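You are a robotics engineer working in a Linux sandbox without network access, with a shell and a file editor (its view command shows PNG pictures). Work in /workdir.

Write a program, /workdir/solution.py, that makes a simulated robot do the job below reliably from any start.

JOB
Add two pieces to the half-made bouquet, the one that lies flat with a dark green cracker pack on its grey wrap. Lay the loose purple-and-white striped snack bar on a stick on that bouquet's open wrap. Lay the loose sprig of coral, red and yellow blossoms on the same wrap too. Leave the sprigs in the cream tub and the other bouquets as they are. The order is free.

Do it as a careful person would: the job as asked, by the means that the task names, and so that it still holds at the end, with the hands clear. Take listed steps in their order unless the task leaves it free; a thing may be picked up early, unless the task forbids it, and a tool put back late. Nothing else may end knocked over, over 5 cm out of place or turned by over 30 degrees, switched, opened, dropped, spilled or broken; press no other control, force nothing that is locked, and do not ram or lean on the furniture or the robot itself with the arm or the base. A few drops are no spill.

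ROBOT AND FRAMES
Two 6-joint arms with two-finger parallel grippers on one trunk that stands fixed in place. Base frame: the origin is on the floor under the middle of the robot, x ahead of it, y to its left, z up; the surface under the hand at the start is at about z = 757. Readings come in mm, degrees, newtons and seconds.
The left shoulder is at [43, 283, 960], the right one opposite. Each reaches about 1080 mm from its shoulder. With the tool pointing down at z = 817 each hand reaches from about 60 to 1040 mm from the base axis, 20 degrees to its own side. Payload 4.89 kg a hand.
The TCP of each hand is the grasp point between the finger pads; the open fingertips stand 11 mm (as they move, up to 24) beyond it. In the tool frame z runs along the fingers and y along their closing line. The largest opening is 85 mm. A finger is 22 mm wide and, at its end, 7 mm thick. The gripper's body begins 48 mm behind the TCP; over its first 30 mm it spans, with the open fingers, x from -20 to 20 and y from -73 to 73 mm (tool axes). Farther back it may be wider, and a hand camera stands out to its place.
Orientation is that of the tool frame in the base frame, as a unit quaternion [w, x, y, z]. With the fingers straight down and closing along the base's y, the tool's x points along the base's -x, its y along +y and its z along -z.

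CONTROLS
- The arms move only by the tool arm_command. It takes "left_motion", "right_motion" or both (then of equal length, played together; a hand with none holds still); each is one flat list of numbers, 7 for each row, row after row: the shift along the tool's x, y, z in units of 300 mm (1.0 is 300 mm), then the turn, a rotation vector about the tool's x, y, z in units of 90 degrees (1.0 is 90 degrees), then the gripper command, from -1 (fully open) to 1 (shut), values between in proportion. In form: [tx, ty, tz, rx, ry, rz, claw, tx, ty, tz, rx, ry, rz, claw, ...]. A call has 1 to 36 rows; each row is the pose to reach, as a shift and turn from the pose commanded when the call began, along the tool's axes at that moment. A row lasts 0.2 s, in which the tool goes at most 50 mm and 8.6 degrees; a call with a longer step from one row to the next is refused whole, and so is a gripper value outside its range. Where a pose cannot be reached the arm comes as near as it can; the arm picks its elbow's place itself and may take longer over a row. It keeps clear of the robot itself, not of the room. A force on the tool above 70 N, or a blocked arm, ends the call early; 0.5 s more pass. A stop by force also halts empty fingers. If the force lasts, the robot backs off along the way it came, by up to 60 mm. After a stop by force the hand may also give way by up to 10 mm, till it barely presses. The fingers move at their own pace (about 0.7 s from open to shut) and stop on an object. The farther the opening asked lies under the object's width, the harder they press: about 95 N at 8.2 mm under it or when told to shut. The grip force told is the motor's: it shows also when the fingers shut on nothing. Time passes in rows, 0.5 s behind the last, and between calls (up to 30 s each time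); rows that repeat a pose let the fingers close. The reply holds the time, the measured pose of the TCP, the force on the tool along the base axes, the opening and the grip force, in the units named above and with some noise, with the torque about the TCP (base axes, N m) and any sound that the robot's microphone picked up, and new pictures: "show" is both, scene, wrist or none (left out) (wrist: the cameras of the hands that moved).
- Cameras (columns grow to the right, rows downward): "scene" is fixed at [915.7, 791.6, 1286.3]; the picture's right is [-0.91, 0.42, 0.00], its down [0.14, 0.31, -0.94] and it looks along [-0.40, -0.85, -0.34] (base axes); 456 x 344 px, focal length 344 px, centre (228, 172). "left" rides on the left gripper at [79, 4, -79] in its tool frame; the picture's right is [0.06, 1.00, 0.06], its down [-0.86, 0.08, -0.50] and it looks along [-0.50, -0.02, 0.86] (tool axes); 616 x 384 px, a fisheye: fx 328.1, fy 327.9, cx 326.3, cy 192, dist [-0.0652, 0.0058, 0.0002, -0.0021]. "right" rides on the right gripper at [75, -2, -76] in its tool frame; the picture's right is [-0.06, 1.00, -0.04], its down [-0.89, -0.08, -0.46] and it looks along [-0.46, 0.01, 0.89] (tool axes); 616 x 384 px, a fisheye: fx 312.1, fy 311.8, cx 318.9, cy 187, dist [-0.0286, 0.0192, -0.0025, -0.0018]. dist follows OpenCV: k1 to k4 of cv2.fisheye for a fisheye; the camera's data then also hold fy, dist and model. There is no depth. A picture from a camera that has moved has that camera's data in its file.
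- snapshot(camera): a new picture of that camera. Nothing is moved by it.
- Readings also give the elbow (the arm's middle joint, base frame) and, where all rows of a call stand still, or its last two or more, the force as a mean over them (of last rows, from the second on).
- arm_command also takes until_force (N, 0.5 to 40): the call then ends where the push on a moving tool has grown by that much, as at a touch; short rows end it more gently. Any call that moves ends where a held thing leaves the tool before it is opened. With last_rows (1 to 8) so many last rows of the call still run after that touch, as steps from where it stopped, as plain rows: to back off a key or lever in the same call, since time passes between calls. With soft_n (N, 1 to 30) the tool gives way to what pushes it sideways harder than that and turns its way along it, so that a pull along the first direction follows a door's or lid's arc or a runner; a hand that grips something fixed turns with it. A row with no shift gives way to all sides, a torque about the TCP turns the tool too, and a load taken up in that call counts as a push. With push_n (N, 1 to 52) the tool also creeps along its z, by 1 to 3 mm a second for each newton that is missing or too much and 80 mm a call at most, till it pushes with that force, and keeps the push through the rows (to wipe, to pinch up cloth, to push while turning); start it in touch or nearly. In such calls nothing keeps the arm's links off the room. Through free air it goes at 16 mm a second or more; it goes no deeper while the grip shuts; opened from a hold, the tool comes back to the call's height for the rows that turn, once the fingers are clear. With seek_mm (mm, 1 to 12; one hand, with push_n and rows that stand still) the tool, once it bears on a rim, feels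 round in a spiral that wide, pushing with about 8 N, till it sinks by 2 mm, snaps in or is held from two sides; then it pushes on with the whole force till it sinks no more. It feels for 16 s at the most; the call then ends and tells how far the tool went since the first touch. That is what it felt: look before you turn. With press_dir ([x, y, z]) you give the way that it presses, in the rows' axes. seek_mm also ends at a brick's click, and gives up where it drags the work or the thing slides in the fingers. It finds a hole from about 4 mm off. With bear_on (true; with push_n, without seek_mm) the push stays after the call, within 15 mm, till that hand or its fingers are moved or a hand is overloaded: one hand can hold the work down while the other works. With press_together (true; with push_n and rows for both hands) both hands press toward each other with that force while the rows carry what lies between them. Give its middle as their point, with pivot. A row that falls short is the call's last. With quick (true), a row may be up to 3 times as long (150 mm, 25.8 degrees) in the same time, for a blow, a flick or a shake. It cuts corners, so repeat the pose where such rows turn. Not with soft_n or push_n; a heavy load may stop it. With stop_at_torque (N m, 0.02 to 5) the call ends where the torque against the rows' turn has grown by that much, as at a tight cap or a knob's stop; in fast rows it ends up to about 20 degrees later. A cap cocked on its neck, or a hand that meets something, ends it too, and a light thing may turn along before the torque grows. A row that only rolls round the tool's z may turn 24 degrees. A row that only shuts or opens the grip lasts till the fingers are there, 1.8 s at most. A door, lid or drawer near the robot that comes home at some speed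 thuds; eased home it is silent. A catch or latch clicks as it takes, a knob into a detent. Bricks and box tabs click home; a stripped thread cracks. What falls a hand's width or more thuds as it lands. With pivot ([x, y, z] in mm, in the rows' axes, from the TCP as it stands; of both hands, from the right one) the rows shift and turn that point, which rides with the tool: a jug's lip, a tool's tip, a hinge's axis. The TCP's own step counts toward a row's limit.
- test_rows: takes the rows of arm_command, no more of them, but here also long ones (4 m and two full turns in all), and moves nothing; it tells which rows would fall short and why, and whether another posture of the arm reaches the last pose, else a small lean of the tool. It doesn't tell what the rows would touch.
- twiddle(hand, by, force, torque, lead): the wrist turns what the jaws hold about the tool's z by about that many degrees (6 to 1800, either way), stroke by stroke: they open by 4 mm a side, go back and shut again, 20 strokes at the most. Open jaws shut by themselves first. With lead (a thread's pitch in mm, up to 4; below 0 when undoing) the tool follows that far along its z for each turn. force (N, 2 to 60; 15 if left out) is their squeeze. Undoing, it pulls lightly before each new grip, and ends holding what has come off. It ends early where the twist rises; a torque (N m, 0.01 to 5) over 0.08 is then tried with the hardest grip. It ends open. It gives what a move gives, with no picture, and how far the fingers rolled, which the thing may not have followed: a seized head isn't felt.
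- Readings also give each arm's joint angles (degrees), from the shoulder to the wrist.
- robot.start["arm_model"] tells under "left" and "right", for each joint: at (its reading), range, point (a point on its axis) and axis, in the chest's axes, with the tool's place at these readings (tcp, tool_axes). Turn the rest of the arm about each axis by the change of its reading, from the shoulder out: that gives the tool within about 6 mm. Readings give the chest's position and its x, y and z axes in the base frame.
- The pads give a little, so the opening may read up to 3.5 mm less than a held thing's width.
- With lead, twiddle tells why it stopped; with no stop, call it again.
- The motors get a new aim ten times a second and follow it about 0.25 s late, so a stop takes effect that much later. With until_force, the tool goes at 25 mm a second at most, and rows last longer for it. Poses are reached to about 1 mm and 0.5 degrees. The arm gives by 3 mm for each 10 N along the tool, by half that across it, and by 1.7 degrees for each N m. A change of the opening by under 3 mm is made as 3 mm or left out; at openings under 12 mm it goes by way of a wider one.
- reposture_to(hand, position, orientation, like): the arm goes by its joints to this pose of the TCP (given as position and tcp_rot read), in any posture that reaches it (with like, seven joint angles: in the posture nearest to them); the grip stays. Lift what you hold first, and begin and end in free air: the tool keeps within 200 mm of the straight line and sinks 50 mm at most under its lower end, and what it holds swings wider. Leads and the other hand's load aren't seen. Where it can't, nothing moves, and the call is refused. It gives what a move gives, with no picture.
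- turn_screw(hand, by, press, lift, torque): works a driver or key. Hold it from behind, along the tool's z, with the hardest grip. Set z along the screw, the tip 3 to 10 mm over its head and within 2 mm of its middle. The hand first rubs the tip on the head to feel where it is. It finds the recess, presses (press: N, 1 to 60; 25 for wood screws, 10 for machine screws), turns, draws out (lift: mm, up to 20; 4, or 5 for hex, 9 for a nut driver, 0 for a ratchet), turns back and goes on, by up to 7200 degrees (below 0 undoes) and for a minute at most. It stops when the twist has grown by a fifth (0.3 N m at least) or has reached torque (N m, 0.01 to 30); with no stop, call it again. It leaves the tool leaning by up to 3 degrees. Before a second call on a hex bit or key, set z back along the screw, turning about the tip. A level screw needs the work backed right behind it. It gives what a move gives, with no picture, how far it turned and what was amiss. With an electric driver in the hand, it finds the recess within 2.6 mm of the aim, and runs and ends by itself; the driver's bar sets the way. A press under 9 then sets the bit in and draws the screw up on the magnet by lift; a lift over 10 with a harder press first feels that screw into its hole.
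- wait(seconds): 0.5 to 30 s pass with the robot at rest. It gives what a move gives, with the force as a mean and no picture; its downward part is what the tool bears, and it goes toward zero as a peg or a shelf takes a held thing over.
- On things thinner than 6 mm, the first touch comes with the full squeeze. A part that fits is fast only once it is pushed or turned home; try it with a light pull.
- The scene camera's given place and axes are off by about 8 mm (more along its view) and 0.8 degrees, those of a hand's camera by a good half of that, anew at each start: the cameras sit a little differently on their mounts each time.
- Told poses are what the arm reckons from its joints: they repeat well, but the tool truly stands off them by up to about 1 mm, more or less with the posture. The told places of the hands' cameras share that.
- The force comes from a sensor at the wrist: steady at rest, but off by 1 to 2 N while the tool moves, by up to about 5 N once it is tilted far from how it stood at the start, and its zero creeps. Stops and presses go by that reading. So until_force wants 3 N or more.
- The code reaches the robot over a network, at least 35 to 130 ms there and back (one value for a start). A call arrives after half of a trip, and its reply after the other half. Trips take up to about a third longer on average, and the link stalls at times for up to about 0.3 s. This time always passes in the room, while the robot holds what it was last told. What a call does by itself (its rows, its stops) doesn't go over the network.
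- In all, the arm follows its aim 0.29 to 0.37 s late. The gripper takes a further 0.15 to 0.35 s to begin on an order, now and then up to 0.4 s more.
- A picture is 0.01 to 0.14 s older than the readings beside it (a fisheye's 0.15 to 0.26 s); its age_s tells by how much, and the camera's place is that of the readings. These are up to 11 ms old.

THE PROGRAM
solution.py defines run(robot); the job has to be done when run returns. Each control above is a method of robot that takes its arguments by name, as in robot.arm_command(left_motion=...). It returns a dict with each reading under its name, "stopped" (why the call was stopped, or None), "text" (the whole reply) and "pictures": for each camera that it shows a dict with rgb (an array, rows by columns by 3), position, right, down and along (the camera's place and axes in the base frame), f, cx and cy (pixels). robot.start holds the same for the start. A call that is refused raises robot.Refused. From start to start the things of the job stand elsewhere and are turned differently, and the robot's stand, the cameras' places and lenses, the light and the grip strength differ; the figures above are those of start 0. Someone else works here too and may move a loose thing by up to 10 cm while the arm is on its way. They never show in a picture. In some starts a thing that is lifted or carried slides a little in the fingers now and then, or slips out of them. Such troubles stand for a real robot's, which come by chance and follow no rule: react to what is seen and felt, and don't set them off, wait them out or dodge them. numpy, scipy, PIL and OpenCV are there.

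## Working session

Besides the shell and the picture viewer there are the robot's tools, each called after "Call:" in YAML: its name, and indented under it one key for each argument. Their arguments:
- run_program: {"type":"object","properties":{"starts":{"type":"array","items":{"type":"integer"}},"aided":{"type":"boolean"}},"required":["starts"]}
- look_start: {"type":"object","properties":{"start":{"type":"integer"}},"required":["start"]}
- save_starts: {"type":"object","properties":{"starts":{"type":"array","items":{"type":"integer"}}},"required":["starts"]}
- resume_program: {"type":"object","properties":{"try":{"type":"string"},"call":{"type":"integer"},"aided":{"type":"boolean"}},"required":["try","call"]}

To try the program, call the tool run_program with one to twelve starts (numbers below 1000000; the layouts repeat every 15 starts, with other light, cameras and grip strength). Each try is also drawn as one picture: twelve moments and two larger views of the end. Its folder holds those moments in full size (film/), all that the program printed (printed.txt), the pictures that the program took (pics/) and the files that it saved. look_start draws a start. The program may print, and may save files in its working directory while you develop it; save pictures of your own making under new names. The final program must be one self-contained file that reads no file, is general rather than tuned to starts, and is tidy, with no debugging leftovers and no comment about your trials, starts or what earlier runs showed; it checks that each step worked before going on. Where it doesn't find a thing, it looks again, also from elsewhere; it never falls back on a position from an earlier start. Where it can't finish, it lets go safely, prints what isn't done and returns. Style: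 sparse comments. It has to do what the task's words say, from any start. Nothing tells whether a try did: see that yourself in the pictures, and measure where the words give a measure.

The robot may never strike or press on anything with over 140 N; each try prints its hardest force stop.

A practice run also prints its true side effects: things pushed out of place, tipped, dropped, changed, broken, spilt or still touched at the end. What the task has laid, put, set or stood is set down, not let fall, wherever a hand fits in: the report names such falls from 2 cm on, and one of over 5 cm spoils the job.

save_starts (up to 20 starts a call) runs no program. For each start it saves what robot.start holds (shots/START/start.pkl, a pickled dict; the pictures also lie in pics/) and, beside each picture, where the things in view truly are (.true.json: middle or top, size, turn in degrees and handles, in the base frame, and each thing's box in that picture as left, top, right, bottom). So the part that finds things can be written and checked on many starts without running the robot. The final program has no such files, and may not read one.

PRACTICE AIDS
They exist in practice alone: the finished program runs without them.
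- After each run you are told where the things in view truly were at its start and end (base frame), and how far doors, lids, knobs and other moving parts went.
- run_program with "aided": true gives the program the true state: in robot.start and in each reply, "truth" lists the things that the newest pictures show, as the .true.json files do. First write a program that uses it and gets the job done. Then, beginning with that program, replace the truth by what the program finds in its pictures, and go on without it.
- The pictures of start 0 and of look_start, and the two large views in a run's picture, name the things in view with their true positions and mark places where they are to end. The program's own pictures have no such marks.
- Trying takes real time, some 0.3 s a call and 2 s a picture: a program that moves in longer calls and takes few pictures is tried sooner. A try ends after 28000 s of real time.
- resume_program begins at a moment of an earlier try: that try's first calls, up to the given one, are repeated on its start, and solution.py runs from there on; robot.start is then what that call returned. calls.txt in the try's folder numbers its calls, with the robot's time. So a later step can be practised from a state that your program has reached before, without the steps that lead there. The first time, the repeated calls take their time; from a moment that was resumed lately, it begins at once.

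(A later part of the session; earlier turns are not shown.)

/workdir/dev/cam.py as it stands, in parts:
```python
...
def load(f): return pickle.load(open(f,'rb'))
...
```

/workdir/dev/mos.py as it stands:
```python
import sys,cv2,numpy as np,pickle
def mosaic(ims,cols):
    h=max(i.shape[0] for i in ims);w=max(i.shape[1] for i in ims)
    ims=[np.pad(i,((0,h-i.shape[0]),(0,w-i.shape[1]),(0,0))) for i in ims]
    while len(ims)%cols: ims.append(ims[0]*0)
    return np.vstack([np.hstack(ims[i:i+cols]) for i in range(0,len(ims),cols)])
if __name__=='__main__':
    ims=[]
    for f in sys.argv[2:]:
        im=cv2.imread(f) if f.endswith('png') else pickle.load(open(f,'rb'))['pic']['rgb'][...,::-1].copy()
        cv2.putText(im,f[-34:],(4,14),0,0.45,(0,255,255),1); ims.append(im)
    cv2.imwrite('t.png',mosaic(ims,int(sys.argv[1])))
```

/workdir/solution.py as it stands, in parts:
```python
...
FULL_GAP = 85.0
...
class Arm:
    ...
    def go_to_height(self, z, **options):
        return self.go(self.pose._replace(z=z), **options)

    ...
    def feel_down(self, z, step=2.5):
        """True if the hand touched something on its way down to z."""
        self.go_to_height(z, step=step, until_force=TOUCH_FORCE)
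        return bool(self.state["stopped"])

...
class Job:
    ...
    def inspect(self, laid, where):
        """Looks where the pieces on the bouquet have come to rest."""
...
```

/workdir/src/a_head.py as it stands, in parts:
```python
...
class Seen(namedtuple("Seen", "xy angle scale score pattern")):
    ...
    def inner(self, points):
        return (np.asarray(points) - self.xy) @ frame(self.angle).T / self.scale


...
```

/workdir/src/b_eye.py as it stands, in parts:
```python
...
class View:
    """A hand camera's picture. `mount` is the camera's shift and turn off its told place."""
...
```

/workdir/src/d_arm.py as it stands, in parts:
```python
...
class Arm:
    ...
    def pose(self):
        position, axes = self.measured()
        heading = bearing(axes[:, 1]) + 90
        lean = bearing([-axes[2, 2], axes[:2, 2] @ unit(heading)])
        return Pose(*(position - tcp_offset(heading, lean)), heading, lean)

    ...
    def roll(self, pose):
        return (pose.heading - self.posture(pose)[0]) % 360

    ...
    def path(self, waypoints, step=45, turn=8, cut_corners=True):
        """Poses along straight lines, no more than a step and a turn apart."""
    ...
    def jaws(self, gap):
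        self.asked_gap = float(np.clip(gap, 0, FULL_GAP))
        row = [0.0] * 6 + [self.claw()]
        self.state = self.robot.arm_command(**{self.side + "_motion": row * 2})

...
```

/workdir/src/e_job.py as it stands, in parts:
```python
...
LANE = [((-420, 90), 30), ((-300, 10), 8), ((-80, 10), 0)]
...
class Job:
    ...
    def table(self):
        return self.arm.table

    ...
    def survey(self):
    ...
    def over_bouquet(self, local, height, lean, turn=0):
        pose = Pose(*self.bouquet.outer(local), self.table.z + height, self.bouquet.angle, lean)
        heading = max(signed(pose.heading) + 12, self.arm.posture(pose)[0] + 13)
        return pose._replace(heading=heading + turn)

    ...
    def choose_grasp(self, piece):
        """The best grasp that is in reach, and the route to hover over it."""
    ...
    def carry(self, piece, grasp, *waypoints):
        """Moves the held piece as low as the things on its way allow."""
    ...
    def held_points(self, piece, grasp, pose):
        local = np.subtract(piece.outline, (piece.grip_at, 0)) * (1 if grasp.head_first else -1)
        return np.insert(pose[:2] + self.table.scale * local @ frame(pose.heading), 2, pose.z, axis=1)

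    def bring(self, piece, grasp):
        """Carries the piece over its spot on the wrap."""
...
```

Call:
run_program:
  starts: [7,8,12,1010]
  aided: true

```text
start 7: the program ran to its end; ended at 145 s after 95 calls; force stops 0; side effects: flower tub was pushed out of place; flower tub was to be left alone; picture: runs/023_start7/film.png
truly, at the start (base frame, mm): coconut bar on a stick middle [356.0, 330.0, 758.0], turned 155.0 degrees; half-made bouquet middle [996.0, 8.0, 773.0], turned -24.0 degrees; coral blossom sprig middle [382.0, 54.0, 765.0], turned 37.0 degrees; orange carrying handle middle [540.0, -288.0, 821.0], turned to -0.0 degrees (shut 0.0, open 95.0); craft case lid middle [534.0, -297.0, 810.0], turned to -0.0 degrees (shut 0.0, open 112.0); craft case middle [533.0, -298.0, 777.0], turned -35.0 degrees; beige film offcut middle [658.0, -222.0, 751.0], its own corners [[648.0, -209.0, 751.0], [654.0, -239.0, 751.0], [668.0, -236.0, 751.0], [661.0, -206.0, 751.0]], 100% lying open; orange clasp middle [502.0, -342.0, 794.0], turned to -0.0 degrees (shut 0.0, open 80.0); card trimming middle [686.0, -182.0, 753.0], turned 36.0 degrees; pink film offcut middle [664.0, -255.0, 751.0], its own corners [[657.0, -248.0, 751.0], [661.0, -265.0, 751.0], [671.0, -262.0, 751.0], [668.0, -245.0, 751.0]], 100% lying open; card trimming middle [697.0, -206.0, 753.0], turned -47.0 degrees; green film offcut middle [699.0, -213.0, 751.0], its own corners [[679.0, -195.0, 752.0], [692.0, -238.0, 751.0], [719.0, -231.0, 753.0], [705.0, -187.0, 751.0]], 100% lying open; card trimming middle [690.0, -236.0, 753.0], turned 0.0 degrees; cream film offcut middle [666.0, -295.0, 751.0], its own corners [[656.0, -281.0, 751.0], [667.0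, -312.0, 751.0], [676.0, -309.0, 751.0], [664.0, -278.0, 751.0]], 100% lying open; card trimming middle [683.0, -283.0, 753.0], turned -11.0 degrees; card trimming middle [705.0, -272.0, 755.0], turned 4.0 degrees
truly, at the end (base frame, mm): coconut bar on a stick middle [959.0, 47.0, 763.0], turned 115.0 degrees; half-made bouquet middle [995.0, 3.0, 773.0], turned -21.0 degrees; coral blossom sprig middle [1025.0, -50.0, 777.0], turned -150.0 degrees; pink play banknote middle [832.0, -106.0, 751.0], its own corners [[748.0, -120.0, 751.0], [784.0, -177.0, 751.0], [917.0, -93.0, 751.0], [881.0, -35.0, 751.0]], 100% lying open; short skewer middle [895.0, 7.0, 752.0], turned -138.0 degrees; short skewer middle [927.0, -9.0, 752.0], turned -160.0 degrees; card trimming middle [686.0, -182.0, 753.0], turned 36.0 degrees; card trimming middle [697.0, -206.0, 753.0], turned -47.0 degrees; green film offcut middle [699.0, -213.0, 751.0], its own corners [[679.0, -195.0, 752.0], [692.0, -238.0, 751.0], [719.0, -231.0, 753.0], [705.0, -187.0, 751.0]], 100% lying open; card trimming middle [667.0, -196.0, 752.0], turned 71.0 degrees; lobed leaf sprig middle [958.0, 133.0, 806.0], turned 52.0 degrees; card trimming middle [690.0, -236.0, 753.0], turned 0.0 degrees; greeting topper on a stick middle [920.0, -207.0, 752.0], turned -20.0 degrees; beige film offcut middle [658.0, -222.0, 751.0], its own corners [[648.0, -209.0, 751.0], [654.0, -239.0, 751.0], [668.0, -236.0, 751.0], [661.0, -206.0, 751.0]], 100% lying open; cream flower tub middle [916.0, 164.0, 797.0], turned -19.0 degrees; white blossom sprig middle [887.0, 175.0, 788.0], turned 103.0 degrees
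truly, parts that move: orange carrying handle turns from 0 (shut) to 95 (open) degrees: -0 at the start, -0 to -0 on the way, -0 at the end; craft case lid turns from 0 (shut) to 112 (open) degrees: -0 at the start, -0 to -0 on the way, -0 at the end; orange clasp turns from 0 (shut) to 80 (open) degrees: -0 at the start, -0 to -0 on the way, -0 at the end
bar(331 280 a-114 s1.05) rig(385 53 a-131 s0.92) z750.4 S0.99 bq(995 9 a23 s0.78) tall2
bar(332 279 a-114 s1.02) aim(h77 l30 rev) touch9.1 touch0.3 bar(332 277 a-112 s0.80) grip 40mm 86N bq(1001 -2 a26 s0.61) bring z48 downT48 bar(917 10 a-162 s0.63) bq(1002 -1 a27 s0.69) => [-70  50]
rig(385 52 a-130 s0.94) aim(h229 l36 nat) touch0.6 rig(385 52 a-130 s0.90) grip 25mm 85N bq(1003 -2 a25 s0.68) bring z53 downF39 downT14 bar(911 13 a-166 s0.60) rig(1021 -46 a42 s0.89) bq(998 1 a28 s0.63) => [ -2 -53]

start 8: the program ran to its end; ended at 405 s after 315 calls; force stops 0; side effects: none; picture: runs/023_start8/film.png
truly, at the start (base frame, mm): coconut bar on a stick middle [369.0, 329.0, 671.0], turned -59.0 degrees; half-made bouquet middle [901.0, -117.0, 684.0], turned -34.0 degrees; coral blossom sprig middle [325.0, 153.0, 677.0], turned 60.0 degrees; sealed wafer carton middle [840.0, 355.0, 729.0], turned -114.0 degrees; pink play banknote middle [739.0, -192.0, 665.0], its own corners [[662.0, -190.0, 664.0], [685.0, -246.0, 664.0], [816.0, -193.0, 664.0], [793.0, -137.0, 664.0]], 100% lying open; lobed leaf sprig middle [773.0, -31.0, 721.0], turned -19.0 degrees; torn carton flap middle [759.0, 272.0, 665.0], turned -96.0 degrees; card trimming middle [597.0, -235.0, 666.0], turned 25.0 degrees; card trimming middle [603.0, -257.0, 666.0], turned -57.0 degrees; green film offcut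 middle [606.0, -263.0, 664.0], its own corners [[593.0, -243.0, 665.0], [594.0, -284.0, 664.0], [619.0, -284.0, 664.0], [618.0, -242.0, 664.0]], 100% lying open; card trimming middle [579.0, -244.0, 666.0], turned 61.0 degrees; card trimming middle [590.0, -269.0, 666.0], turned -26.0 degrees; card trimming middle [593.0, -286.0, 667.0], turned 10.0 degrees; beige film offcut middle [566.0, -266.0, 664.0], its own corners [[559.0, -253.0, 664.0], [560.0, -280.0, 664.0], [573.0, -280.0, 664.0], [572.0, -252.0, 664.0]], 100% lying open; card trimming middle [600.0, -317.0, 667.0], turned -7.0 degrees; piece of cardboard middle [788.0, 194.0, 665.0], turned -96.0 degrees
truly, at the end (base frame, mm): coconut bar on a stick middle [843.0, -34.0, 671.0], turned 128.0 degrees; half-made bouquet middle [894.0, -109.0, 684.0], turned -31.0 degrees; coral blossom sprig middle [932.0, -123.0, 691.0], turned -178.0 degrees; lobed leaf sprig middle [773.0, -31.0, 721.0], turned -19.0 degrees; jasmine sprig middle [804.0, -12.0, 719.0], turned 13.0 degrees; lilac blossom sprig middle [804.0, 34.0, 712.0], turned -66.0 degrees; cream flower tub middle [766.0, 18.0, 706.0], turned -77.0 degrees; white blossom sprig middle [763.0, 47.0, 699.0], turned 46.0 degrees; long foliage bunch middle [772.0, -8.0, 683.0], turned -77.0 degrees; coconut bar bouquet middle [1067.0, -126.0, 815.0], turned -92.0 degrees; short skewer middle [812.0, -102.0, 665.0], turned -149.0 degrees; short foliage bunch middle [792.0, 53.0, 679.0], turned -77.0 degrees; jasmine wafer bouquet middle [993.0, -271.0, 799.0], turned -117.0 degrees; short skewer middle [837.0, -121.0, 665.0], turned -170.0 degrees; pink play banknote middle [739.0, -192.0, 665.0], its own corners [[662.0, -190.0, 664.0], [685.0,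 -246.0, 664.0], [816.0, -193.0, 664.0], [793.0, -137.0, 664.0]], 100% lying open; fanned money bouquet middle [1142.0, -130.0, 858.0], turned -96.0 degrees
truly, parts that move: orange carrying handle turns from 0 (shut) to 95 (open) degrees: -0 at the start, -0 to -0 on the way, -0 at the end; craft case lid turns from 0 (shut) to 112 (open) degrees: -0 at the start, -0 to -0 on the way, -0 at the end; orange clasp turns from 0 (shut) to 80 (open) degrees: -0 at the start, -0 to -0 on the way, -0 at the end
bar(411 353 a31 s1.00) rig(322 151 a-108 s0.92) z664.9 S0.88 bq(899 -117 a13 s0.70) tall2
aimN[t21 [ 800  -60 1019   40   30] ] <left z665.6> bar(411 355 a31 s1.03) aim(h211 l30 rev) touch-1.6 touch-1.4 barN grip[t83 [411 355 664 211  29] ] 60mm 0N bar(378 266 a9 s1.01) <right z664.9> => [-473  562]
bar(380 265 a10 s1.04) aim(h190 l30 rev) touch7.7 touch-0.5 bar(380 264 a9 s0.99) grip 35mm 87N bq(898 -117 a13 s0.74) bring z53 downF40 downT17 bar(849 -110 a-145 s0.77) bq(900 -118 a14 s0.74) => [-52  22]
rig(322 153 a-107 s0.93) aim(h252 l30 nat) touch-0.2 rig(322 154 a-107 s0.91) grip 23mm 43N bq(899 -116 a13 s0.61) bring z52 downF40 downT6 barN rig(932 -124 a14 s0.83) bq(895 -113 a17 s0.74) => [ 36 -25]
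barN barN barN barN barN barN => -
barN barN barN barN barN barN => -
barN barN barN barN barN barN => -
barN barN barN barN barN barN => -
barN barN barN barN barN barN => -
barN barN barN barN barN barN => -
barN barN barN barN barN barN => -
barN barN barN barN barN barN => -
Not done: the snack bar was not seen on the bouquet's wrap.

start 12: the program ran to its end; ended at 343 s after 273 calls; force stops 0; side effects: none; picture: runs/023_start12/film.png
truly, at the start (base frame, mm): coconut bar on a stick middle [393.0, 409.0, 686.0], turned 157.0 degrees; half-made bouquet middle [867.0, 55.0, 700.0], turned -24.0 degrees; coral blossom sprig middle [365.0, -52.0, 692.0], turned -49.0 degrees; bamboo skewer middle [690.0, -226.0, 681.0], turned -97.0 degrees; orange ribbon spool middle [801.0, -232.0, 687.0], turned 65.0 degrees; sealed wafer carton middle [665.0, 512.0, 747.0], turned -83.0 degrees; blue tape dispenser middle [770.0, -336.0, 689.0], turned -86.0 degrees; dark grey film offcut middle [610.0, -268.0, 684.0], its own corners [[604.0, -275.0, 695.0], [595.0, -275.0, 680.0], [615.0, -281.0, 681.0], [624.0, -272.0, 690.0]], 67% lying open; torn carton flap middle [654.0, 409.0, 681.0], turned -73.0 degrees; card trimming middle [603.0, -197.0, 683.0], turned 3.0 degrees; card trimming middle [603.0, -199.0, 682.0], turned -70.0 degrees; grey film offcut middle [604.0, -204.0, 680.0], its own corners [[585.0, -182.0, 680.0], [596.0, -231.0, 681.0], [623.0, -226.0, 679.0], [612.0, -176.0, 679.0]], 100% lying open; greeting topper on a stick middle [798.0, -139.0, 681.0], turned -20.0 degrees; orange carrying handle middle [513.0, -217.0, 741.0], turned to -0.0 degrees (shut 0.0, open 95.0); card trimming middle [592.0, -228.0, 682.0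], turned 62.0 degrees; card trimming middle [583.0, -207.0, 682.0], turned -11.0 degrees
truly, at the end (base frame, mm): coconut bar on a stick middle [863.0, 83.0, 709.0], turned 125.0 degrees; half-made bouquet middle [867.0, 54.0, 701.0], turned -23.0 degrees; coral blossom sprig middle [928.0, 42.0, 698.0], turned -124.0 degrees; jasmine wafer bouquet middle [985.0, -81.0, 815.0], turned -106.0 degrees; cream wafer bouquet middle [1061.0, -101.0, 823.0], turned -83.0 degrees; tall cracker bouquet middle [1029.0, -233.0, 819.0], turned -100.0 degrees; coconut bar bouquet middle [1044.0, 82.0, 833.0], turned -85.0 degrees; lobed leaf sprig middle [724.0, 118.0, 736.0], turned -5.0 degrees; clear tape roll middle [871.0, -116.0, 685.0], turned 94.0 degrees; greeting topper on a stick middle [798.0, -139.0, 681.0], turned -20.0 degrees; pink play banknote middle [719.0, -48.0, 680.0], its own corners [[642.0, -60.0, 680.0], [675.0, -111.0, 680.0], [795.0, -35.0, 680.0], [763.0, 16.0, 680.0]], 100% lying open; jasmine sprig middle [752.0, 142.0, 735.0], turned 22.0 degrees; spare owl topper middle [891.0, -50.0, 680.0], turned 14.0 degrees; short skewer middle [775.0, 54.0, 681.0], turned -139.0 degrees; orange ribbon spool middle [801.0, -232.0, 687.0], turned 65.0 degrees; large money bouquet middle [1131.0, -191.0, 849.0], turned -86.0 degrees
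truly, parts that move: orange carrying handle turns from 0 (shut) to 95 (open) degrees: -0 at the start, -0 to -0 on the way, -0 at the end; craft case lid turns from 0 (shut) to 112 (open) degrees: -0 at the start, -0 to -0 on the way, -0 at the end; orange clasp turns from 0 (shut) to 80 (open) degrees: -0 at the start, -0 to -0 on the way, -0 at the end
bar(373 363 a-112 s1.04) rig(363 -55 a141 s0.91) z680.4 S0.90 bq(866 55 a23 s0.82) tall2
bar(373 362 a-111 s1.03) bar(373 362 a-112 s1.03) aim(h67 l36 rev) touch-0.5 touch1.4 barN grip[t62 [374 362 681  67  36] ] 60mm 0N => -
bar(384 288 a-108 s1.03) bar(385 287 a-107 s1.02) aim(h72 l30 rev) touch7.6 touch-0.4 bar(387 285 a-107 s0.85) grip 36mm 81N bq(865 54 a23 s0.76) bring z53 downF39 downT14 bar(823 52 a-142 s0.83) bq(867 53 a24 s0.71) => [-45  19]
rig(363 -55 a142 s0.95) aim(h142 l30 nat) touch-0.4 rig(363 -55 a142 s0.90) grip 29mm 78N bq(867 54 a23 s0.64) bring z52 downF40 downT30 bar(822 53 a-141 s0.84) rig(930 38 a49 s0.73) bq(867 53 a24 s0.68) => [ 56 -43]
rig(931 36 a48 s0.67) aim(h48 l30 nat) touch88.8 rig(930 37 a48 s0.69) grip[t179 [936  42 773  48  30] ] 10mm 0N => [ 56 -44]
rig(930 38 a48 s0.68) aim(h48 l30 nat) touch87.0 rig(929 38 a47 s0.73) grip[t195 [935  43 770  48  29] ] 11mm 0N => [ 56 -43]
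rig(929 38 a47 s0.71) aim(h47 l36 nat) touch85.5 rig(929 38 a48 s0.70) grip[t210 [943  53 770  47  35] ] 10mm 0N => [ 55 -42]
rig(929 39 a48 s0.70) aim(h48 l30 nat) touch78.1 rig(929 39 a49 s0.69) grip[t226 [925  34 761  48  29] ] 11mm 0N => [ 56 -42]
rig(928 39 a48 s0.67) aim(h48 l30 nat) touch84.2 rig(928 38 a48 s0.70) grip[t242 [934  44 767  48  29] ] 10mm 0N => [ 55 -42]
rig(928 38 a48 s0.70) aim(h48 l30 nat) touch83.3 rig(928 38 a47 s0.71) grip[t258 [933  43 766  48  30] ] 10mm 0N => [ 55 -43]
rig(928 38 a48 s0.69) aim(h48 l36 nat) touch83.0 rig(929 38 a47 s0.72) grip[t274 [942  54 767  48  36] ] 10mm 0N => [ 55 -43]
rig(929 38 a48 s0.73) aim(h48 l30 nat) touch74.6 rig(929 38 a48 s0.74) grip[t290 [925  34 758  48  30] ] 11mm 0N => [ 55 -43]
rig(929 38 a47 s0.72) aim(h47 l30 nat) touch82.0 rig(928 38 a47 s0.74) grip[t306 [933  43 766  47  30] ] 10mm 0N => [ 55 -43]
rig(929 38 a47 s0.73) aim(h47 l30 nat) touch80.6 rig(929 38 a47 s0.74) grip[t321 [933  43 764  47  29] ] 11mm 0N => [ 55 -42]
rig(928 38 a47 s0.73) aim(h47 l36 nat) touch87.4 rig(929 38 a47 s0.76) grip[t337 [941  53 770  47  35] ] 11mm 0N => [ 55 -43]
Not done: the blossom sprig was not seen on the bouquet's wrap.

start 1010: the program ran to its end; ended at 235 s after 177 calls; force stops 0; side effects: none; picture: runs/023_start1010/film.png
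truly, at the start (base frame, mm): coconut bar on a stick middle [392.0, 332.0, 699.0], turned 122.0 degrees; half-made bouquet middle [893.0, 64.0, 713.0], turned -21.0 degrees; coral blossom sprig middle [296.0, 118.0, 705.0], turned -131.0 degrees; card trimming middle [618.0, -120.0, 694.0], turned 38.0 degrees; card trimming middle [602.0, -133.0, 694.0], turned 74.0 degrees; sealed wafer carton middle [687.0, 509.0, 760.0], turned -88.0 degrees; lobed leaf sprig middle [747.0, 122.0, 750.0], turned -4.0 degrees; card trimming middle [629.0, -141.0, 694.0], turned -44.0 degrees; green film offcut middle [632.0, -148.0, 693.0], its own corners [[613.0, -132.0, 694.0], [626.0, -171.0, 692.0], [650.0, -164.0, 695.0], [637.0, -124.0, 692.0]], 100% lying open; orange carrying handle middle [517.0, -243.0, 759.0], turned to -0.0 degrees (shut 0.0, open 95.0); beige film offcut middle [594.0, -158.0, 692.0], its own corners [[584.0, -146.0, 692.0], [592.0, -173.0, 692.0], [604.0, -170.0, 692.0], [597.0, -143.0, 692.0]], 100% lying open; card trimming middle [624.0, -168.0, 695.0], turned -1.0 degrees; pink play banknote middle [749.0, -46.0, 693.0], its own corners [[672.0, -61.0, 692.0], [707.0, -112.0, 692.0], [825.0, -30.0, 692.0], [790.0, 21.0, 692.0]], 100% lying open; torn carton flap middle [662.0, 412.0, 693.0], turned -69.0 degrees; craft case lid middle [507.0, -242.0, 749.0], turned to -0.0 degrees (shut 0.0, open 112.0); card trimming middle [614.0, -189.0, 694.0], turned -16.0 degrees
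truly, at the end (base frame, mm): coconut bar on a stick middle [870.0, 67.0, 717.0], turned -56.0 degrees; half-made bouquet middle [893.0, 67.0, 713.0], turned -24.0 degrees; coral blossom sprig middle [912.0, 19.0, 716.0], turned -143.0 degrees; jasmine wafer bouquet middle [1018.0, -68.0, 829.0], turned -104.0 degrees; lobed leaf sprig middle [747.0, 122.0, 750.0], turned -4.0 degrees; pink play banknote middle [749.0, -46.0, 693.0], its own corners [[672.0, -61.0, 692.0], [707.0, -112.0, 692.0], [825.0, -30.0, 692.0], [790.0, 21.0, 692.0]], 100% lying open; cream wafer bouquet middle [1096.0, -83.0, 836.0], turned -81.0 degrees; coconut bar bouquet middle [1059.0, 93.0, 846.0], turned -79.0 degrees; greeting topper on a stick middle [832.0, -134.0, 694.0], turned -17.0 degrees; tall cracker bouquet middle [1070.0, -218.0, 833.0], turned -97.0 degrees; clear tape roll middle [896.0, -105.0, 697.0], turned -93.0 degrees; jasmine sprig middle [773.0, 147.0, 749.0], turned 25.0 degrees; short skewer middle [828.0, 48.0, 693.0], turned -157.0 degrees; short skewer middle [801.0, 60.0, 693.0], turned -136.0 degrees; spare owl topper middle [920.0, -38.0, 693.0], turned 19.0 degrees; orange ribbon spool middle [845.0, -225.0, 699.0], turned -112.0 degrees
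truly, parts that move: orange carrying handle turns from 0 (shut) to 95 (open) degrees: -0 at the start, -0 to -0 on the way, -0 at the end; craft case lid turns from 0 (shut) to 112 (open) degrees: -0 at the start, -0 to -0 on the way, -0 at the end; orange clasp turns from 0 (shut) to 80 (open) degrees: -0 at the start, -0 to -0 on the way, -0 at the end
bar(349 306 a-147 s1.04) rig(295 121 a61 s0.92) z693.2 S0.90 bq(893 65 a26 s0.83) tall2
aimN[t19 [ 799  -60 1019   40   30] ] <left z692.9> bar(349 306 a-147 s1.04) aim(h212 l30 nat) touch6.8 touch-0.6 bar(349 306 a-147 s0.79) grip 36mm 0N downT4 bar(380 -14 a-145 s1.03) <right z693.2> => [-548  173]
bar(380 -13 a-146 s1.03) aim(h213 l30 nat) touch6.9 touch-0.5 bar(381 -13 a-147 s0.77) grip 36mm 45N bq(892 64 a25 s0.80) bring z52 downF40 downT17 bar(912 96 a38 s0.71) bq(892 63 a27 s0.75) => [36 22]
rig(294 119 a61 s0.94) aim(h61 l36 nat) touchN grip[t174 [297 126 694  61  35] ] 85mm 0N => [-559  359]
rig(294 119 a61 s0.94) aim(h61 l36 nat) touchN grip[t187 [297 126 695  61  36] ] 85mm 0N => [-559  359]
rig(294 119 a61 s0.94) aim(h73 l30 nat) touch-0.2 rig(295 120 a61 s0.88) grip 28mm 44N bq(891 63 a25 s0.78) bring z52 downF40 downT13 bar(912 97 a34 s0.69) rig(909 22 a49 s0.89) bq(890 67 a24 s0.71) => [ -1 -54]
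```

```bash
cd /workdir && python3 dev/mos.py 2 runs/023_start7/v07_grip.pkl runs/023_start7/v08_bring.pkl $(ls runs/023_start8/v*_bring.pkl | tail -1) $(ls runs/023_start8/v*_inspect.pkl | tail -1) $(ls runs/023_start12/v*_bring.pkl | tail -1) $(ls runs/023_start12/v*_inspect.pkl | tail -1); python3 - <<'E'
import pickle,glob,numpy as np
for f in sorted(glob.glob('/workdir/runs/019*/*bring.pkl')+glob.glob('/workdir/runs/02[03]*/*bring.pkl')):
    d=pickle.load(open(f,'rb'))
    T=[d['truth'][k] for k in ('coral blossom sprig','coconut bar on a stick')]
    t=min(T,key=lambda t:abs(t['centre'][2]-d['position'][2])+0.2*np.linalg.norm(np.array(t['centre'])-d['position']))
    print(f[14:-10], t['name'][:5], ((np.array(t['centre'])-d['position'])@d['axes']).round(), 'tilt',t['tilt'],'gap',round(d['gap']))
E
```

```text
019_start0/v08 cocon [-51.  -1.  -8.] tilt 1 gap 40
019_start0/v12 coral [12. -6.  8.] tilt 106 gap 26
019_start1/v08 cocon [-45.   1.  -4.] tilt 3 gap 35
019_start1/v12 coral [2. 6. 4.] tilt 59 gap 27
019_start14/v08 cocon [39. -0. 45.] tilt 0 gap 35
019_start14/v12 coral [3. 1. 6.] tilt 82 gap 23
019_start2/v11 cocon [47.  0. 48.] tilt 1 gap 40
019_start2/v15 coral [9. 4. 4.] tilt 79 gap 25
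019_start4/v10 cocon [-49.   0.  -4.] tilt 4 gap 35
019_start4/v14 coral [3. 1. 5.] tilt 77 gap 23
019_start9/v08 cocon [35. -0. 56.] tilt 1 gap 40
019_start9/v15 coral [10. -5. 10.] tilt 81 gap 26
020_start10/v08 cocon [-52.   0. -10.] tilt 1 gap 40
020_start10/v12 coral [16. -2.  4.] tilt 123 gap 32
020_start11/v11 cocon [-47.  -0.  -5.] tilt 1 gap 36
020_start11/v15 coral [4. 3. 5.] tilt 68 gap 26
020_start12/v11 coral [-3.  4.  4.] tilt 81 gap 23
020_start13/v11 cocon [-50.   0.  -9.] tilt 1 gap 38
020_start13/v15 coral [4. 2. 2.] tilt 77 gap 25
020_start3/v08 cocon [-51.  -1.  -9.] tilt 1 gap 40
020_start3/v12 coral [ 4.  4. -0.] tilt 78 gap 25
020_start5/v08 cocon [-47.  -1.  -5.] tilt 0 gap 36
020_start5/v12 coral [4. 2. 4.] tilt 72 gap 24
020_start6/v08 cocon [-50.   0. -14.] tilt 1 gap 40
020_start6/v12 coral [11. -4. 12.] tilt 109 gap 30
020_start7/v13 coral [6. 3. 2.] tilt 79 gap 25
020_start8/v19 coral [ 8.  1. 25.] tilt 86 gap 21
020_start8/v24 coral [ 6.  3. -2.] tilt 83 gap 22
023_start1010/v16 cocon [-47.   1.  -5.] tilt 5 gap 36
023_start1010/v22 coral [2. 3. 5.] tilt 72 gap 24
023_start12/v12 cocon [40.  1. 46.] tilt 2 gap 36
023_start12/v16 coral [13.  4. 12.] tilt 100 gap 22
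023_start7/v08 cocon [40.  4. 58.] tilt 10 gap 40
023_start7/v12 coral [4. 3. 5.] tilt 79 gap 25
023_start8/v16 cocon [38. -1. 48.] tilt 4 gap 35
023_start8/v20 coral [25.  2. 17.] tilt 84 gap 15
```

View /workdir/t.png

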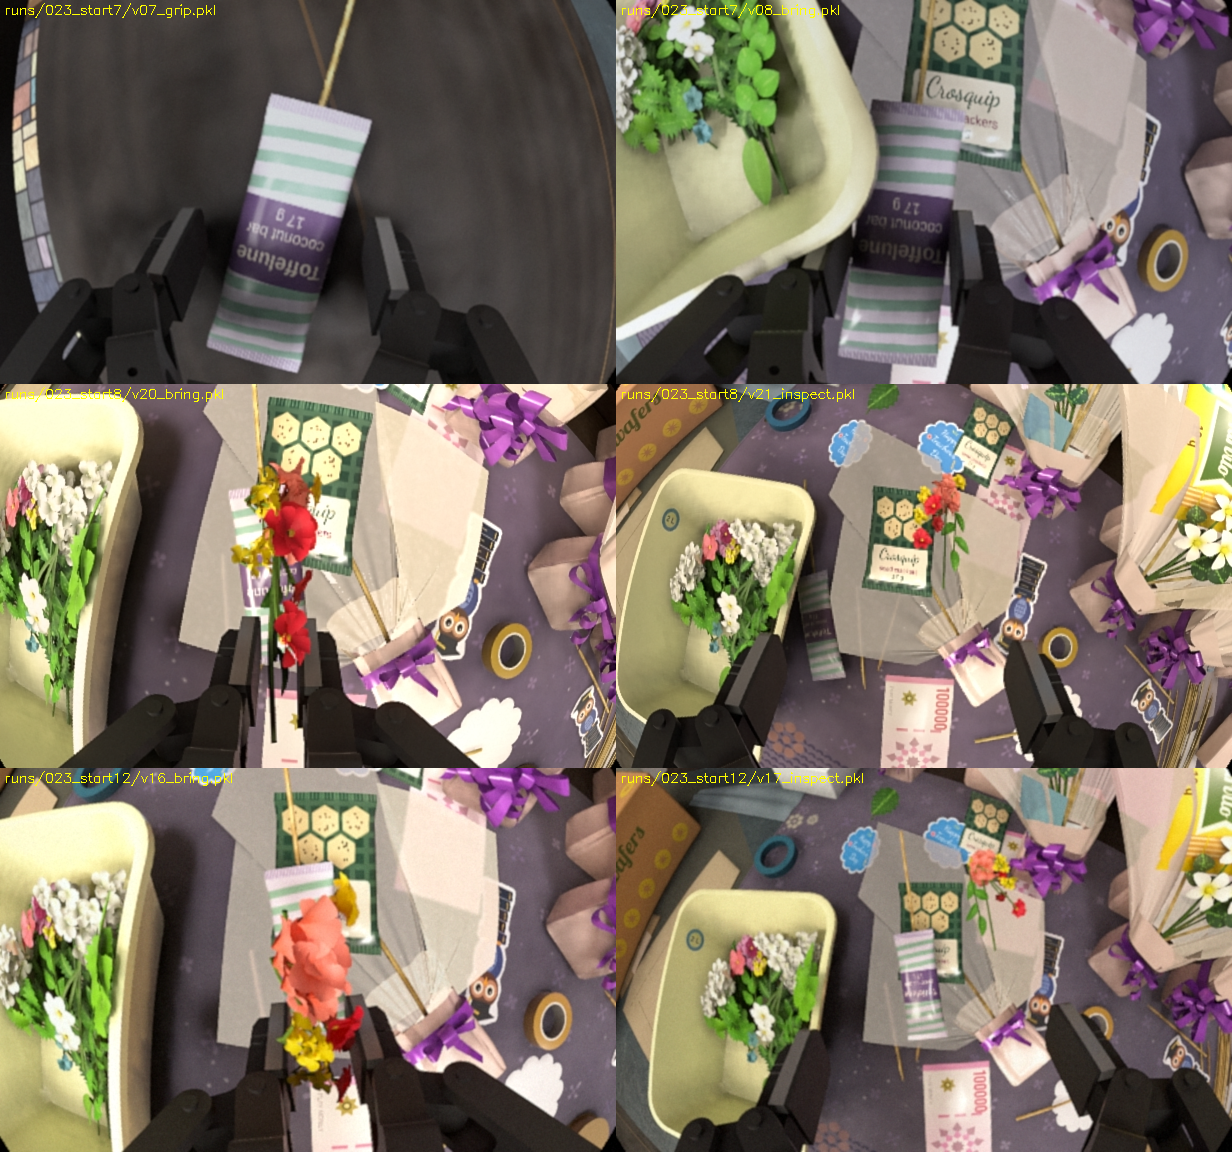

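```bash
cd /workdir && cat dev/data.py | head -40; cat > dev/replay.py <<'E'
import os; os.environ['OMP_NUM_THREADS']='1'
import glob,pickle,sys,time
for f in sorted(glob.glob('/workdir/src/*.py')): exec(open(f).read())
class Rb:
    Refused=KeyError
    def __init__(s): s.start=pickle.load(open('/workdir/shots/2/start.pkl','rb')); s.s=dict(s.start,stopped=None)
    def arm_command(s,until_force=None,**k):
        (n,m),=k.items();h=n[:-7];m=np.reshape(m,(-1,7));R=Rotation.from_quat(np.roll(s.s[h+'_tcp_rot'],-1))
        d=np.diff(np.vstack([np.zeros(7),m]),axis=0);rr=Rotation.from_rotvec(np.vstack([np.zeros(3),m[:,3:6]*90]),degrees=True)
        assert np.linalg.norm(d[:,:3],axis=1).max()*300<50 and np.degrees((rr[:-1].inv()*rr[1:]).magnitude()).max()<8.6 and len(m)<=36
        s.s=dict(s.s,stopped=None);P=s.s[h+'_position']+R.apply(m[:,:3]*300);s.s[h+'_position']=P[-1];s.s[h+'_tcp_rot']=np.roll((R*rr[-1]).as_quat(),1)
        g=(1-m[-1,6])*42.5;s.s[h+'_finger_gap']=g+11*(g<35);s.s[h+'_finger_force']=50*(g<35)
        return s.s
    def wait(s,seconds): return s.s
    def test_rows(s,**k): return {'text':'every row is in reach'}
def surveyed(run):
    D=[pickle.load(open(f,'rb')) for f in sorted(glob.glob(run+'/v*.pkl'))]; it=iter(D)
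    Arm.look=lambda s:(lambda d:View(d['pic'],d['position'],d['axes'],d['gap'],s.mount,d['z0']))(next(it))
    j=Job(Rb()); j.survey(); j.D=D; return j
E
cat > dev/t13.py <<'E'
exec(open('/workdir/dev/replay.py').read())
j=surveyed('/workdir/runs/023_start7')
for o,h in j.tall_things: print(np.int32(j.bouquet.inner(o)).tolist(),h)
print(j.bouquet.inner(np.array(j.D[4]['truth']['cream flower tub']['centre'][:2])),j.D[4]['truth']['cream flower tub'])
g,r=j.choose_grasp(j.bar);print(np.round(g.pose));j.arm.go(g.pose._replace(z=g.pose.z+25));j.arm.jaws(29);j.bar.seen=None
go=Arm.go
def pg(s,*w,**k):
    for p in s.path(w): print(np.int32(j.bouquet.inner(np.array(p[:2]))),int(p.z-j.table.z),int(p.heading-j.bouquet.angle),'tip',np.int32(j.bouquet.inner(j.held_points(j.bar,g,p)[4,:2])))
    return go(s,*w,**k)
Arm.go=pg
j.carry(j.bar,g,*[j.over_bouquet(l,0,30,t) for l,t in LANE])
for k in (5,6,7): print(k,j.D[k]['truth']['cream flower tub']['centre'])
E
python3 dev/t13.py; ls runs/023_start7/film
```

```text
import pickle,glob,time,os,sys
sys.path.insert(0,'/workdir/dev')
from mos import mosaic
exec(''.join(open(f).read() for f in sorted(glob.glob('/workdir/src/*.py'))))
BAR_,SPR_,BQ_='coconut bar on a stick','coral blossom sprig','half-made bouquet'
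def loadrun(r):
    fs=sorted(glob.glob(r+'/v*.pkl')); fs=[f for f in fs if 'left' not in f]
    D=[pickle.load(open(f,'rb')) for f in fs]; m=np.zeros(6)
    mk=lambda d: View(d['pic'],d['position'],d['axes'],d['gap'],m,d['z0'])
    c=f'/workdir/dev/cal_{os.path.basename(r)}.npy'
    if not os.path.exists(c):
        x,z=calibrate([mk(d) for f,d in zip(fs,D) if 'down' not in f][:12 if '011' in r else 5]); np.save(c,np.r_[x,z])
    x=np.load(c); m[:]=x[:6]; V=[]
    for f,d in zip(fs,D):
        v=mk(d); v.name=f.split('runs/')[1][:-4]; v.truth=d.get('truth'); v.z0=x[6]; v.d=d
        if v.truth: v.S=v.truth[BQ_]['size'][2]/338
        V.append(v)
    return V
def rgbtop(v,seen,z,rx,ry,res):
    a,b=np.meshgrid(np.arange(-rx,rx,res),-np.arange(-ry,ry,res))
    P=np.dstack([seen.outer(np.dstack([a,b])),np.full(a.shape,z)])
    return cv2.remap(v.picture['rgb'],v.project(P),None,cv2.INTER_LINEAR)
def lines(im,res,step=50):
    im=im.copy();h,w=im.shape[:2];k=int(step/res)
    im[(h//2)%k::k,::4]=(0,255,255);im[::4,(w//2)%k::k]=(0,255,255);im[h//2,::4]=(255,0,0);im[::4,w//2]=(255,0,0);return im
def tseen(v,n,off=0): t=v.truth[n]; return Seen(np.array(t['centre'][:2]),t['yaw']+off,v.S,1,None)
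[[-636, -48], [-551, -186], [-466, -134], [-550, 3]] 79.51492440685942
[[-237, 88], [12, 87], [13, 272], [-236, 274]] 95.4179092882313
[-112.40194225  181.23287379] {'name': 'cream flower tub', 'centre': [821.0, 129.0, 797.0], 'size': [182.0, 246.0, 94.0], 'yaw': -66.0, 'tilt': 0, 'foot_top_z': [750.0, 844.0]}
[332. 280. 750. 437.  30.]
[-494  479] 40 52 tip [-393  609]
[-485  435] 40 51 tip [-382  562]
[-478  395] 48 50 tip [-372  521]
[-469  351] 48 48 tip [-361  474]
[-461  306] 48 47 tip [-350  428]
[-452  262] 48 46 tip [-340  381]
[-445  223] 40 45 tip [-330  340]
[-436  178] 40 44 tip [-319  293]
[-428  134] 40 43 tip [-308  246]
[-420   89] 40 42 tip [-298  199]
[-412   84] 82 40 tip [-287  191]
[-382   65] 109 35 tip [-248  159]
[-345   40] 109 28 tip [-200  117]
[-307   15] 109 21 tip [-155   75]
[-273    9] 83 19 tip [-118   63]
[-249   10] 48 18 tip [-93  61]
[-204    9] 48 16 tip [-46  56]
[-158   10] 48 14 tip [ 0 52]
[-118   10] 51 13 tip [40 48]
[-80  10] 53 12 tip [80 44]
5 [821.0, 129.0, 797.0]
6 [821.0, 129.0, 797.0]
7 [906.0, 147.0, 797.0]
00_0s.png
01_12s.png
02_33s.png
03_39s.png
04_53s.png
05_68s.png
06_79s.png
07_94s.png
08_108s.png
09_120s.png
10_135s.png
11_145s.png
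```

```bash
cd /workdir && awk '$4=="snapshot"{n++; if(n==20||n==21) print n": "$0} n==20{print}' runs/023_start8/calls.txt | tr '\n' ';'; cat > dev/x1.py <<'E'


def run(robot):
    import pickle
    arm = Arm(robot, "right"); arm.asked_gap = 24 * .88 - 11; z = 664.9; n = [0]
    def show(tag):
        s = robot.snapshot(camera="right"); T = {t["name"][:5]: t for t in s["truth"] if t["name"] in ("half-made bouquet", "coral blossom sprig", "coconut bar on a stick")}
        cv2.imwrite("x%d.png" % n[0], s["pictures"]["right"]["rgb"][..., ::-1]); n[0] += 1
        print(tag, "z%.0f g%.0f" % (arm.pose.z - z, arm.gap), np.int32(arm.state["right_wrist_force"]), *[(k[:3], *map(int, t["centre"]), int(t["yaw"]), t["tilt"]) for k, t in sorted(T.items())])
    arm.feel_down(z + 40, 5); show("40")
    arm.feel_down(z - 8); show("touch")
    for wider in (10, 20, FULL_GAP):
        arm.jaws(min(arm.gap + wider, 77)); show("open")
        arm.go_to_height(arm.pose.z + 7, step=4)
    arm.go_to_height(arm.pose.z + 40, step=15); show("up")
E
cat src/*.py dev/x1.py > solution.py
```

```text
20: 121 180.6 s snapshot;121 180.6 s snapshot;122 181.0 s test_rows;123 182.3 s arm_command;124 183.6 s arm_command;125 187.5 s arm_command;126 189.0 s arm_command;127 190.1 s arm_command;128 191.6 s arm_command;129 192.7 s arm_command;130 194.3 s arm_command;131 195.4 s arm_command;132 196.7 s arm_command;133 197.8 s arm_command;134 197.9 s test_rows;135 199.3 s arm_command;136 200.4 s wait;21: 137 200.4 s snapshot;
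```

Call:
resume_program:
  try: "023_start8"
  call: 123
  aided: true

```text
start 8: the program ran to its end; ended at 197 s after 15 calls; force stops 0; side effects: none; picture: runs/024_start8/film.png
truly, at the start (base frame, mm): coconut bar on a stick middle [369.0, 329.0, 671.0], turned -59.0 degrees; half-made bouquet middle [901.0, -117.0, 684.0], turned -34.0 degrees; coral blossom sprig middle [325.0, 153.0, 677.0], turned 60.0 degrees; sealed wafer carton middle [840.0, 355.0, 729.0], turned -114.0 degrees; pink play banknote middle [739.0, -192.0, 665.0], its own corners [[662.0, -190.0, 664.0], [685.0, -246.0, 664.0], [816.0, -193.0, 664.0], [793.0, -137.0, 664.0]], 100% lying open; lobed leaf sprig middle [773.0, -31.0, 721.0], turned -19.0 degrees; torn carton flap middle [759.0, 272.0, 665.0], turned -96.0 degrees; card trimming middle [597.0, -235.0, 666.0], turned 25.0 degrees; card trimming middle [603.0, -257.0, 666.0], turned -57.0 degrees; green film offcut middle [606.0, -263.0, 664.0], its own corners [[593.0, -243.0, 665.0], [594.0, -284.0, 664.0], [619.0, -284.0, 664.0], [618.0, -242.0, 664.0]], 100% lying open; card trimming middle [579.0, -244.0, 666.0], turned 61.0 degrees; card trimming middle [590.0, -269.0, 666.0], turned -26.0 degrees; card trimming middle [593.0, -286.0, 667.0], turned 10.0 degrees; beige film offcut middle [566.0, -266.0, 664.0], its own corners [[559.0, -253.0, 664.0], [560.0, -280.0, 664.0], [573.0, -280.0, 664.0], [572.0, -252.0, 664.0]], 100% lying open; card trimming middle [600.0, -317.0, 667.0], turned -7.0 degrees; piece of cardboard middle [788.0, 194.0, 665.0], turned -96.0 degrees
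truly, at the end (base frame, mm): coconut bar on a stick middle [845.0, -34.0, 671.0], turned 127.0 degrees; half-made bouquet middle [894.0, -109.0, 684.0], turned -31.0 degrees; coral blossom sprig middle [935.0, -124.0, 690.0], turned -178.0 degrees; spare owl topper middle [905.0, -221.0, 664.0], turned 6.0 degrees; short skewer middle [837.0, -121.0, 665.0], turned -170.0 degrees; half-hidden play banknote middle [991.0, -167.0, 664.0], its own corners [[918.0, -144.0, 664.0], [923.0, -204.0, 664.0], [1064.0, -191.0, 664.0], [1058.0, -131.0, 664.0]], 100% lying open; short skewer middle [812.0, -102.0, 665.0], turned -149.0 degrees; coconut bar bouquet middle [1067.0, -126.0, 815.0], turned -92.0 degrees; clear tape roll middle [882.0, -271.0, 670.0], turned -96.0 degrees; blue greeting topper middle [1018.0, -86.0, 667.0], turned 32.0 degrees; jasmine wafer bouquet middle [993.0, -271.0, 799.0], turned -117.0 degrees; cracker pack middle [1049.0, -119.0, 668.0], turned 6.0 degrees; jasmine sprig middle [804.0, -12.0, 719.0], turned 13.0 degrees; lobed leaf sprig middle [773.0, -31.0, 721.0], turned -19.0 degrees; small blue topper middle [980.0, 5.0, 664.0], turned 9.0 degrees; pink play banknote middle [739.0, -192.0, 665.0], its own corners [[662.0, -190.0, 664.0], [685.0, -246.0, 664.0], [816.0, -193.0, 664.0], [793.0, -137.0, 664.0]], 100% lying open
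truly, parts that move: orange carrying handle turns from 0 (shut) to 95 (open) degrees: -0 at the start, -0 to -0 on the way, -0 at the end; craft case lid turns from 0 (shut) to 112 (open) degrees: -0 at the start, -0 to -0 on the way, -0 at the end; orange clasp turns from 0 (shut) to 80 (open) degrees: -0 at the start, -0 to -0 on the way, -0 at the end
40 z40 g15 [0 1 1] ('coc', 894, -83, 691, 125, 12) ('cor', 939, -138, 729, -164, 85) ('hal', 901, -117, 686, -34, 92)
touch z6 g15 [0 0 1] ('coc', 845, -34, 671, 128, 21) ('cor', 939, -139, 696, -164, 84) ('hal', 901, -117, 684, -34, 90)
open z6 g25 [0 0 0] ('coc', 845, -34, 671, 128, 21) ('cor', 939, -134, 694, -168, 76) ('hal', 897, -112, 685, -33, 90)
open z14 g45 [0 0 0] ('coc', 845, -34, 671, 127, 21) ('cor', 938, -129, 695, -170, 55) ('hal', 894, -109, 684, -31, 92)
open z20 g77 [0 0 0] ('coc', 845, -34, 671, 127, 21) ('cor', 935, -124, 691, -178, 28) ('hal', 894, -109, 684, -31, 93)
up z67 g77 [0 0 0] ('coc', 845, -34, 671, 127, 21) ('cor', 935, -124, 690, -178, 28) ('hal', 894, -109, 684, -31, 93)
```

```bash
cd /workdir && python3 dev/mos.py 2 runs/024_start8/x[0-4].png $(ls runs/023_start12/v*_grip.pkl | tail -1)
```

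```text
(no output)
```

View /workdir/t.png

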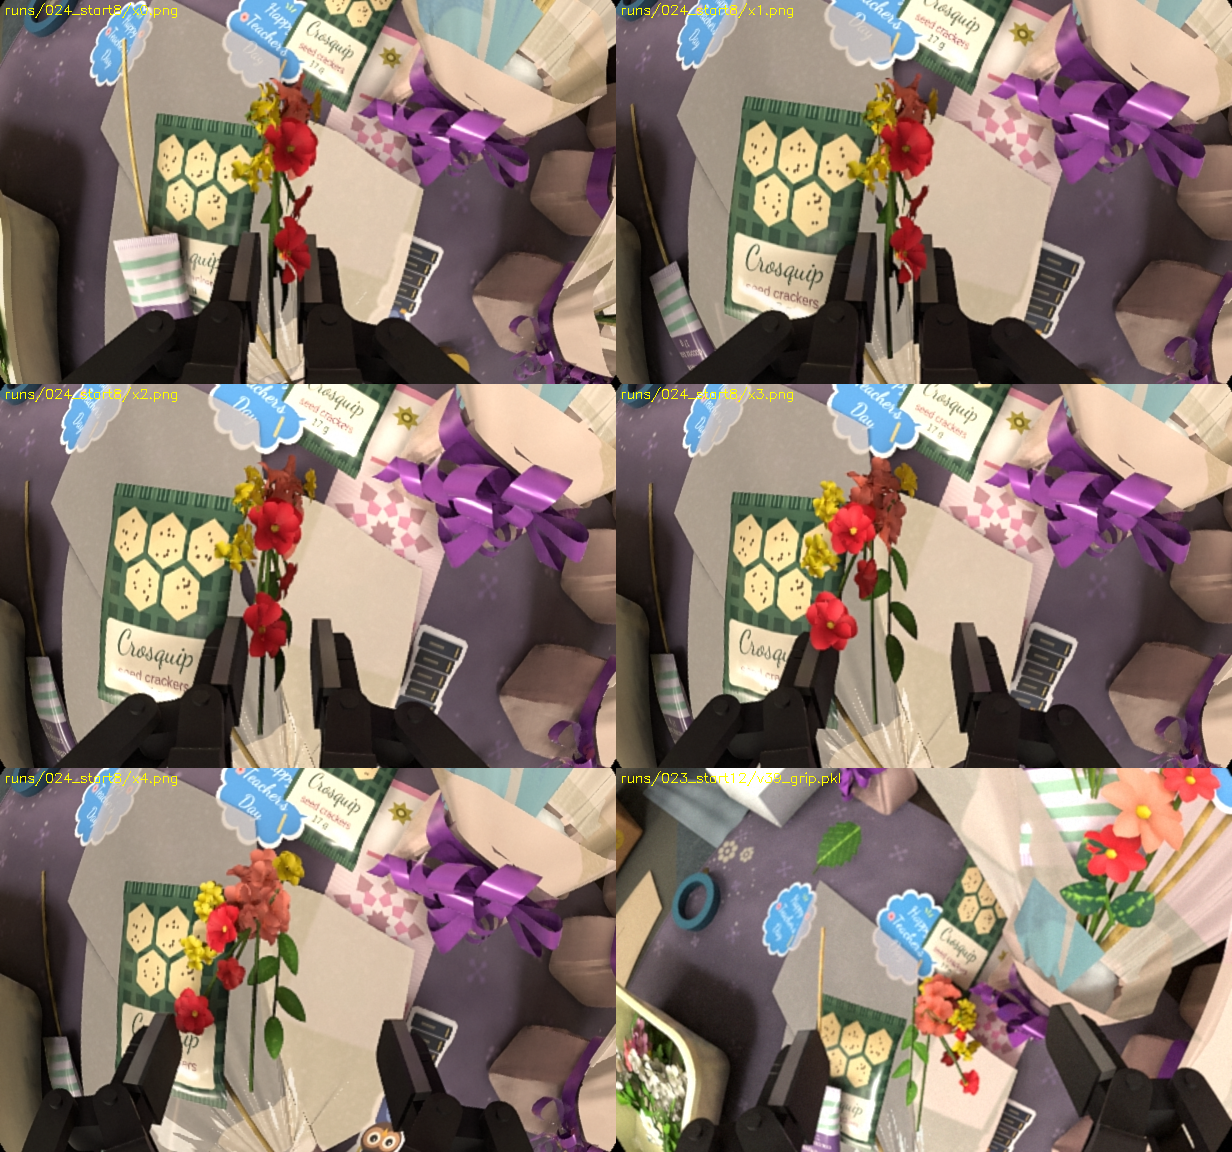

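```bash
cd /workdir && python3 - <<'E'
import pickle,glob,numpy as np
for f in sorted(glob.glob('/workdir/runs/023_start8/v1[5-9]*.pkl')+glob.glob('/workdir/runs/023_start8/v20*.pkl')+glob.glob('/workdir/runs/019_start[29]/*inspect.pkl')+glob.glob('/workdir/runs/019_start0/*inspect.pkl')):
    d=pickle.load(open(f,'rb')); T=d['truth']
    print(f[14:-4],*[(k[:3],*map(int,T[k]['centre']),int(T[k]['yaw']),T[k]['tilt'],T[k]['foot_top_z']) for k in ('half-made bouquet','coconut bar on a stick')])
E
python3 - <<'E'
s=open('/workdir/dev/x1.py').read()
i=s.index('    arm.feel_down(z + 40')
s=s[:i]+'''    show("0"); arm.feel_down(z + 40, 5); show("40")
    for h in (30, 22, 18, 15, 12, 10, 8, 6, 4):
        if arm.feel_down(z + h): show("touch"); break
        show("")
'''
s=s.replace('"coral blossom sprig", ','')
open('/workdir/dev/x1.py','w').write(s)
E
cat src/*.py dev/x1.py > solution.py
```

```text
019_start0/v09_inspect ('hal', 976, -146, 780, -33, 92, [756.0, 805.0]) ('coc', 948, -138, 785, -62, 22, [760.0, 810.0])
019_start0/v13_inspect ('hal', 980, -140, 780, -39, 92, [756.0, 805.0]) ('coc', 943, -122, 785, -71, 22, [760.0, 810.0])
019_start2/v12_inspect ('hal', 1025, -16, 796, -30, 92, [770.0, 822.0]) ('coc', 1019, 18, 805, 124, 14, [770.0, 841.0])
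019_start2/v16_inspect ('hal', 1008, 1, 795, -26, 93, [770.0, 820.0]) ('coc', 1004, 31, 807, 124, 15, [771.0, 842.0])
019_start9/v09_inspect ('hal', 1050, 67, 794, -21, 92, [768.0, 820.0]) ('coc', 1042, 98, 805, 129, 14, [769.0, 840.0])
019_start9/v16_inspect ('hal', 1049, 68, 794, -21, 92, [768.0, 820.0]) ('coc', 1041, 99, 805, 128, 14, [770.0, 840.0])
023_start8/v15_grip ('hal', 901, -117, 684, -34, 92, [662.0, 706.0]) ('coc', 330, 255, 671, -80, 0, [664.0, 678.0])
023_start8/v16_bring ('hal', 901, -117, 684, -34, 92, [662.0, 706.0]) ('coc', 873, -104, 721, 117, 4, [709.0, 732.0])
023_start8/v17_inspect ('hal', 901, -117, 686, -34, 92, [663.0, 709.0]) ('coc', 894, -83, 691, 125, 12, [665.0, 716.0])
023_start8/v18_aim ('hal', 901, -117, 686, -34, 92, [663.0, 709.0]) ('coc', 894, -83, 691, 125, 12, [665.0, 716.0])
023_start8/v19_grip ('hal', 901, -117, 686, -34, 92, [663.0, 709.0]) ('coc', 894, -83, 691, 125, 12, [665.0, 716.0])
023_start8/v20_bring ('hal', 901, -117, 686, -34, 92, [663.0, 709.0]) ('coc', 894, -83, 691, 125, 12, [665.0, 716.0])
```

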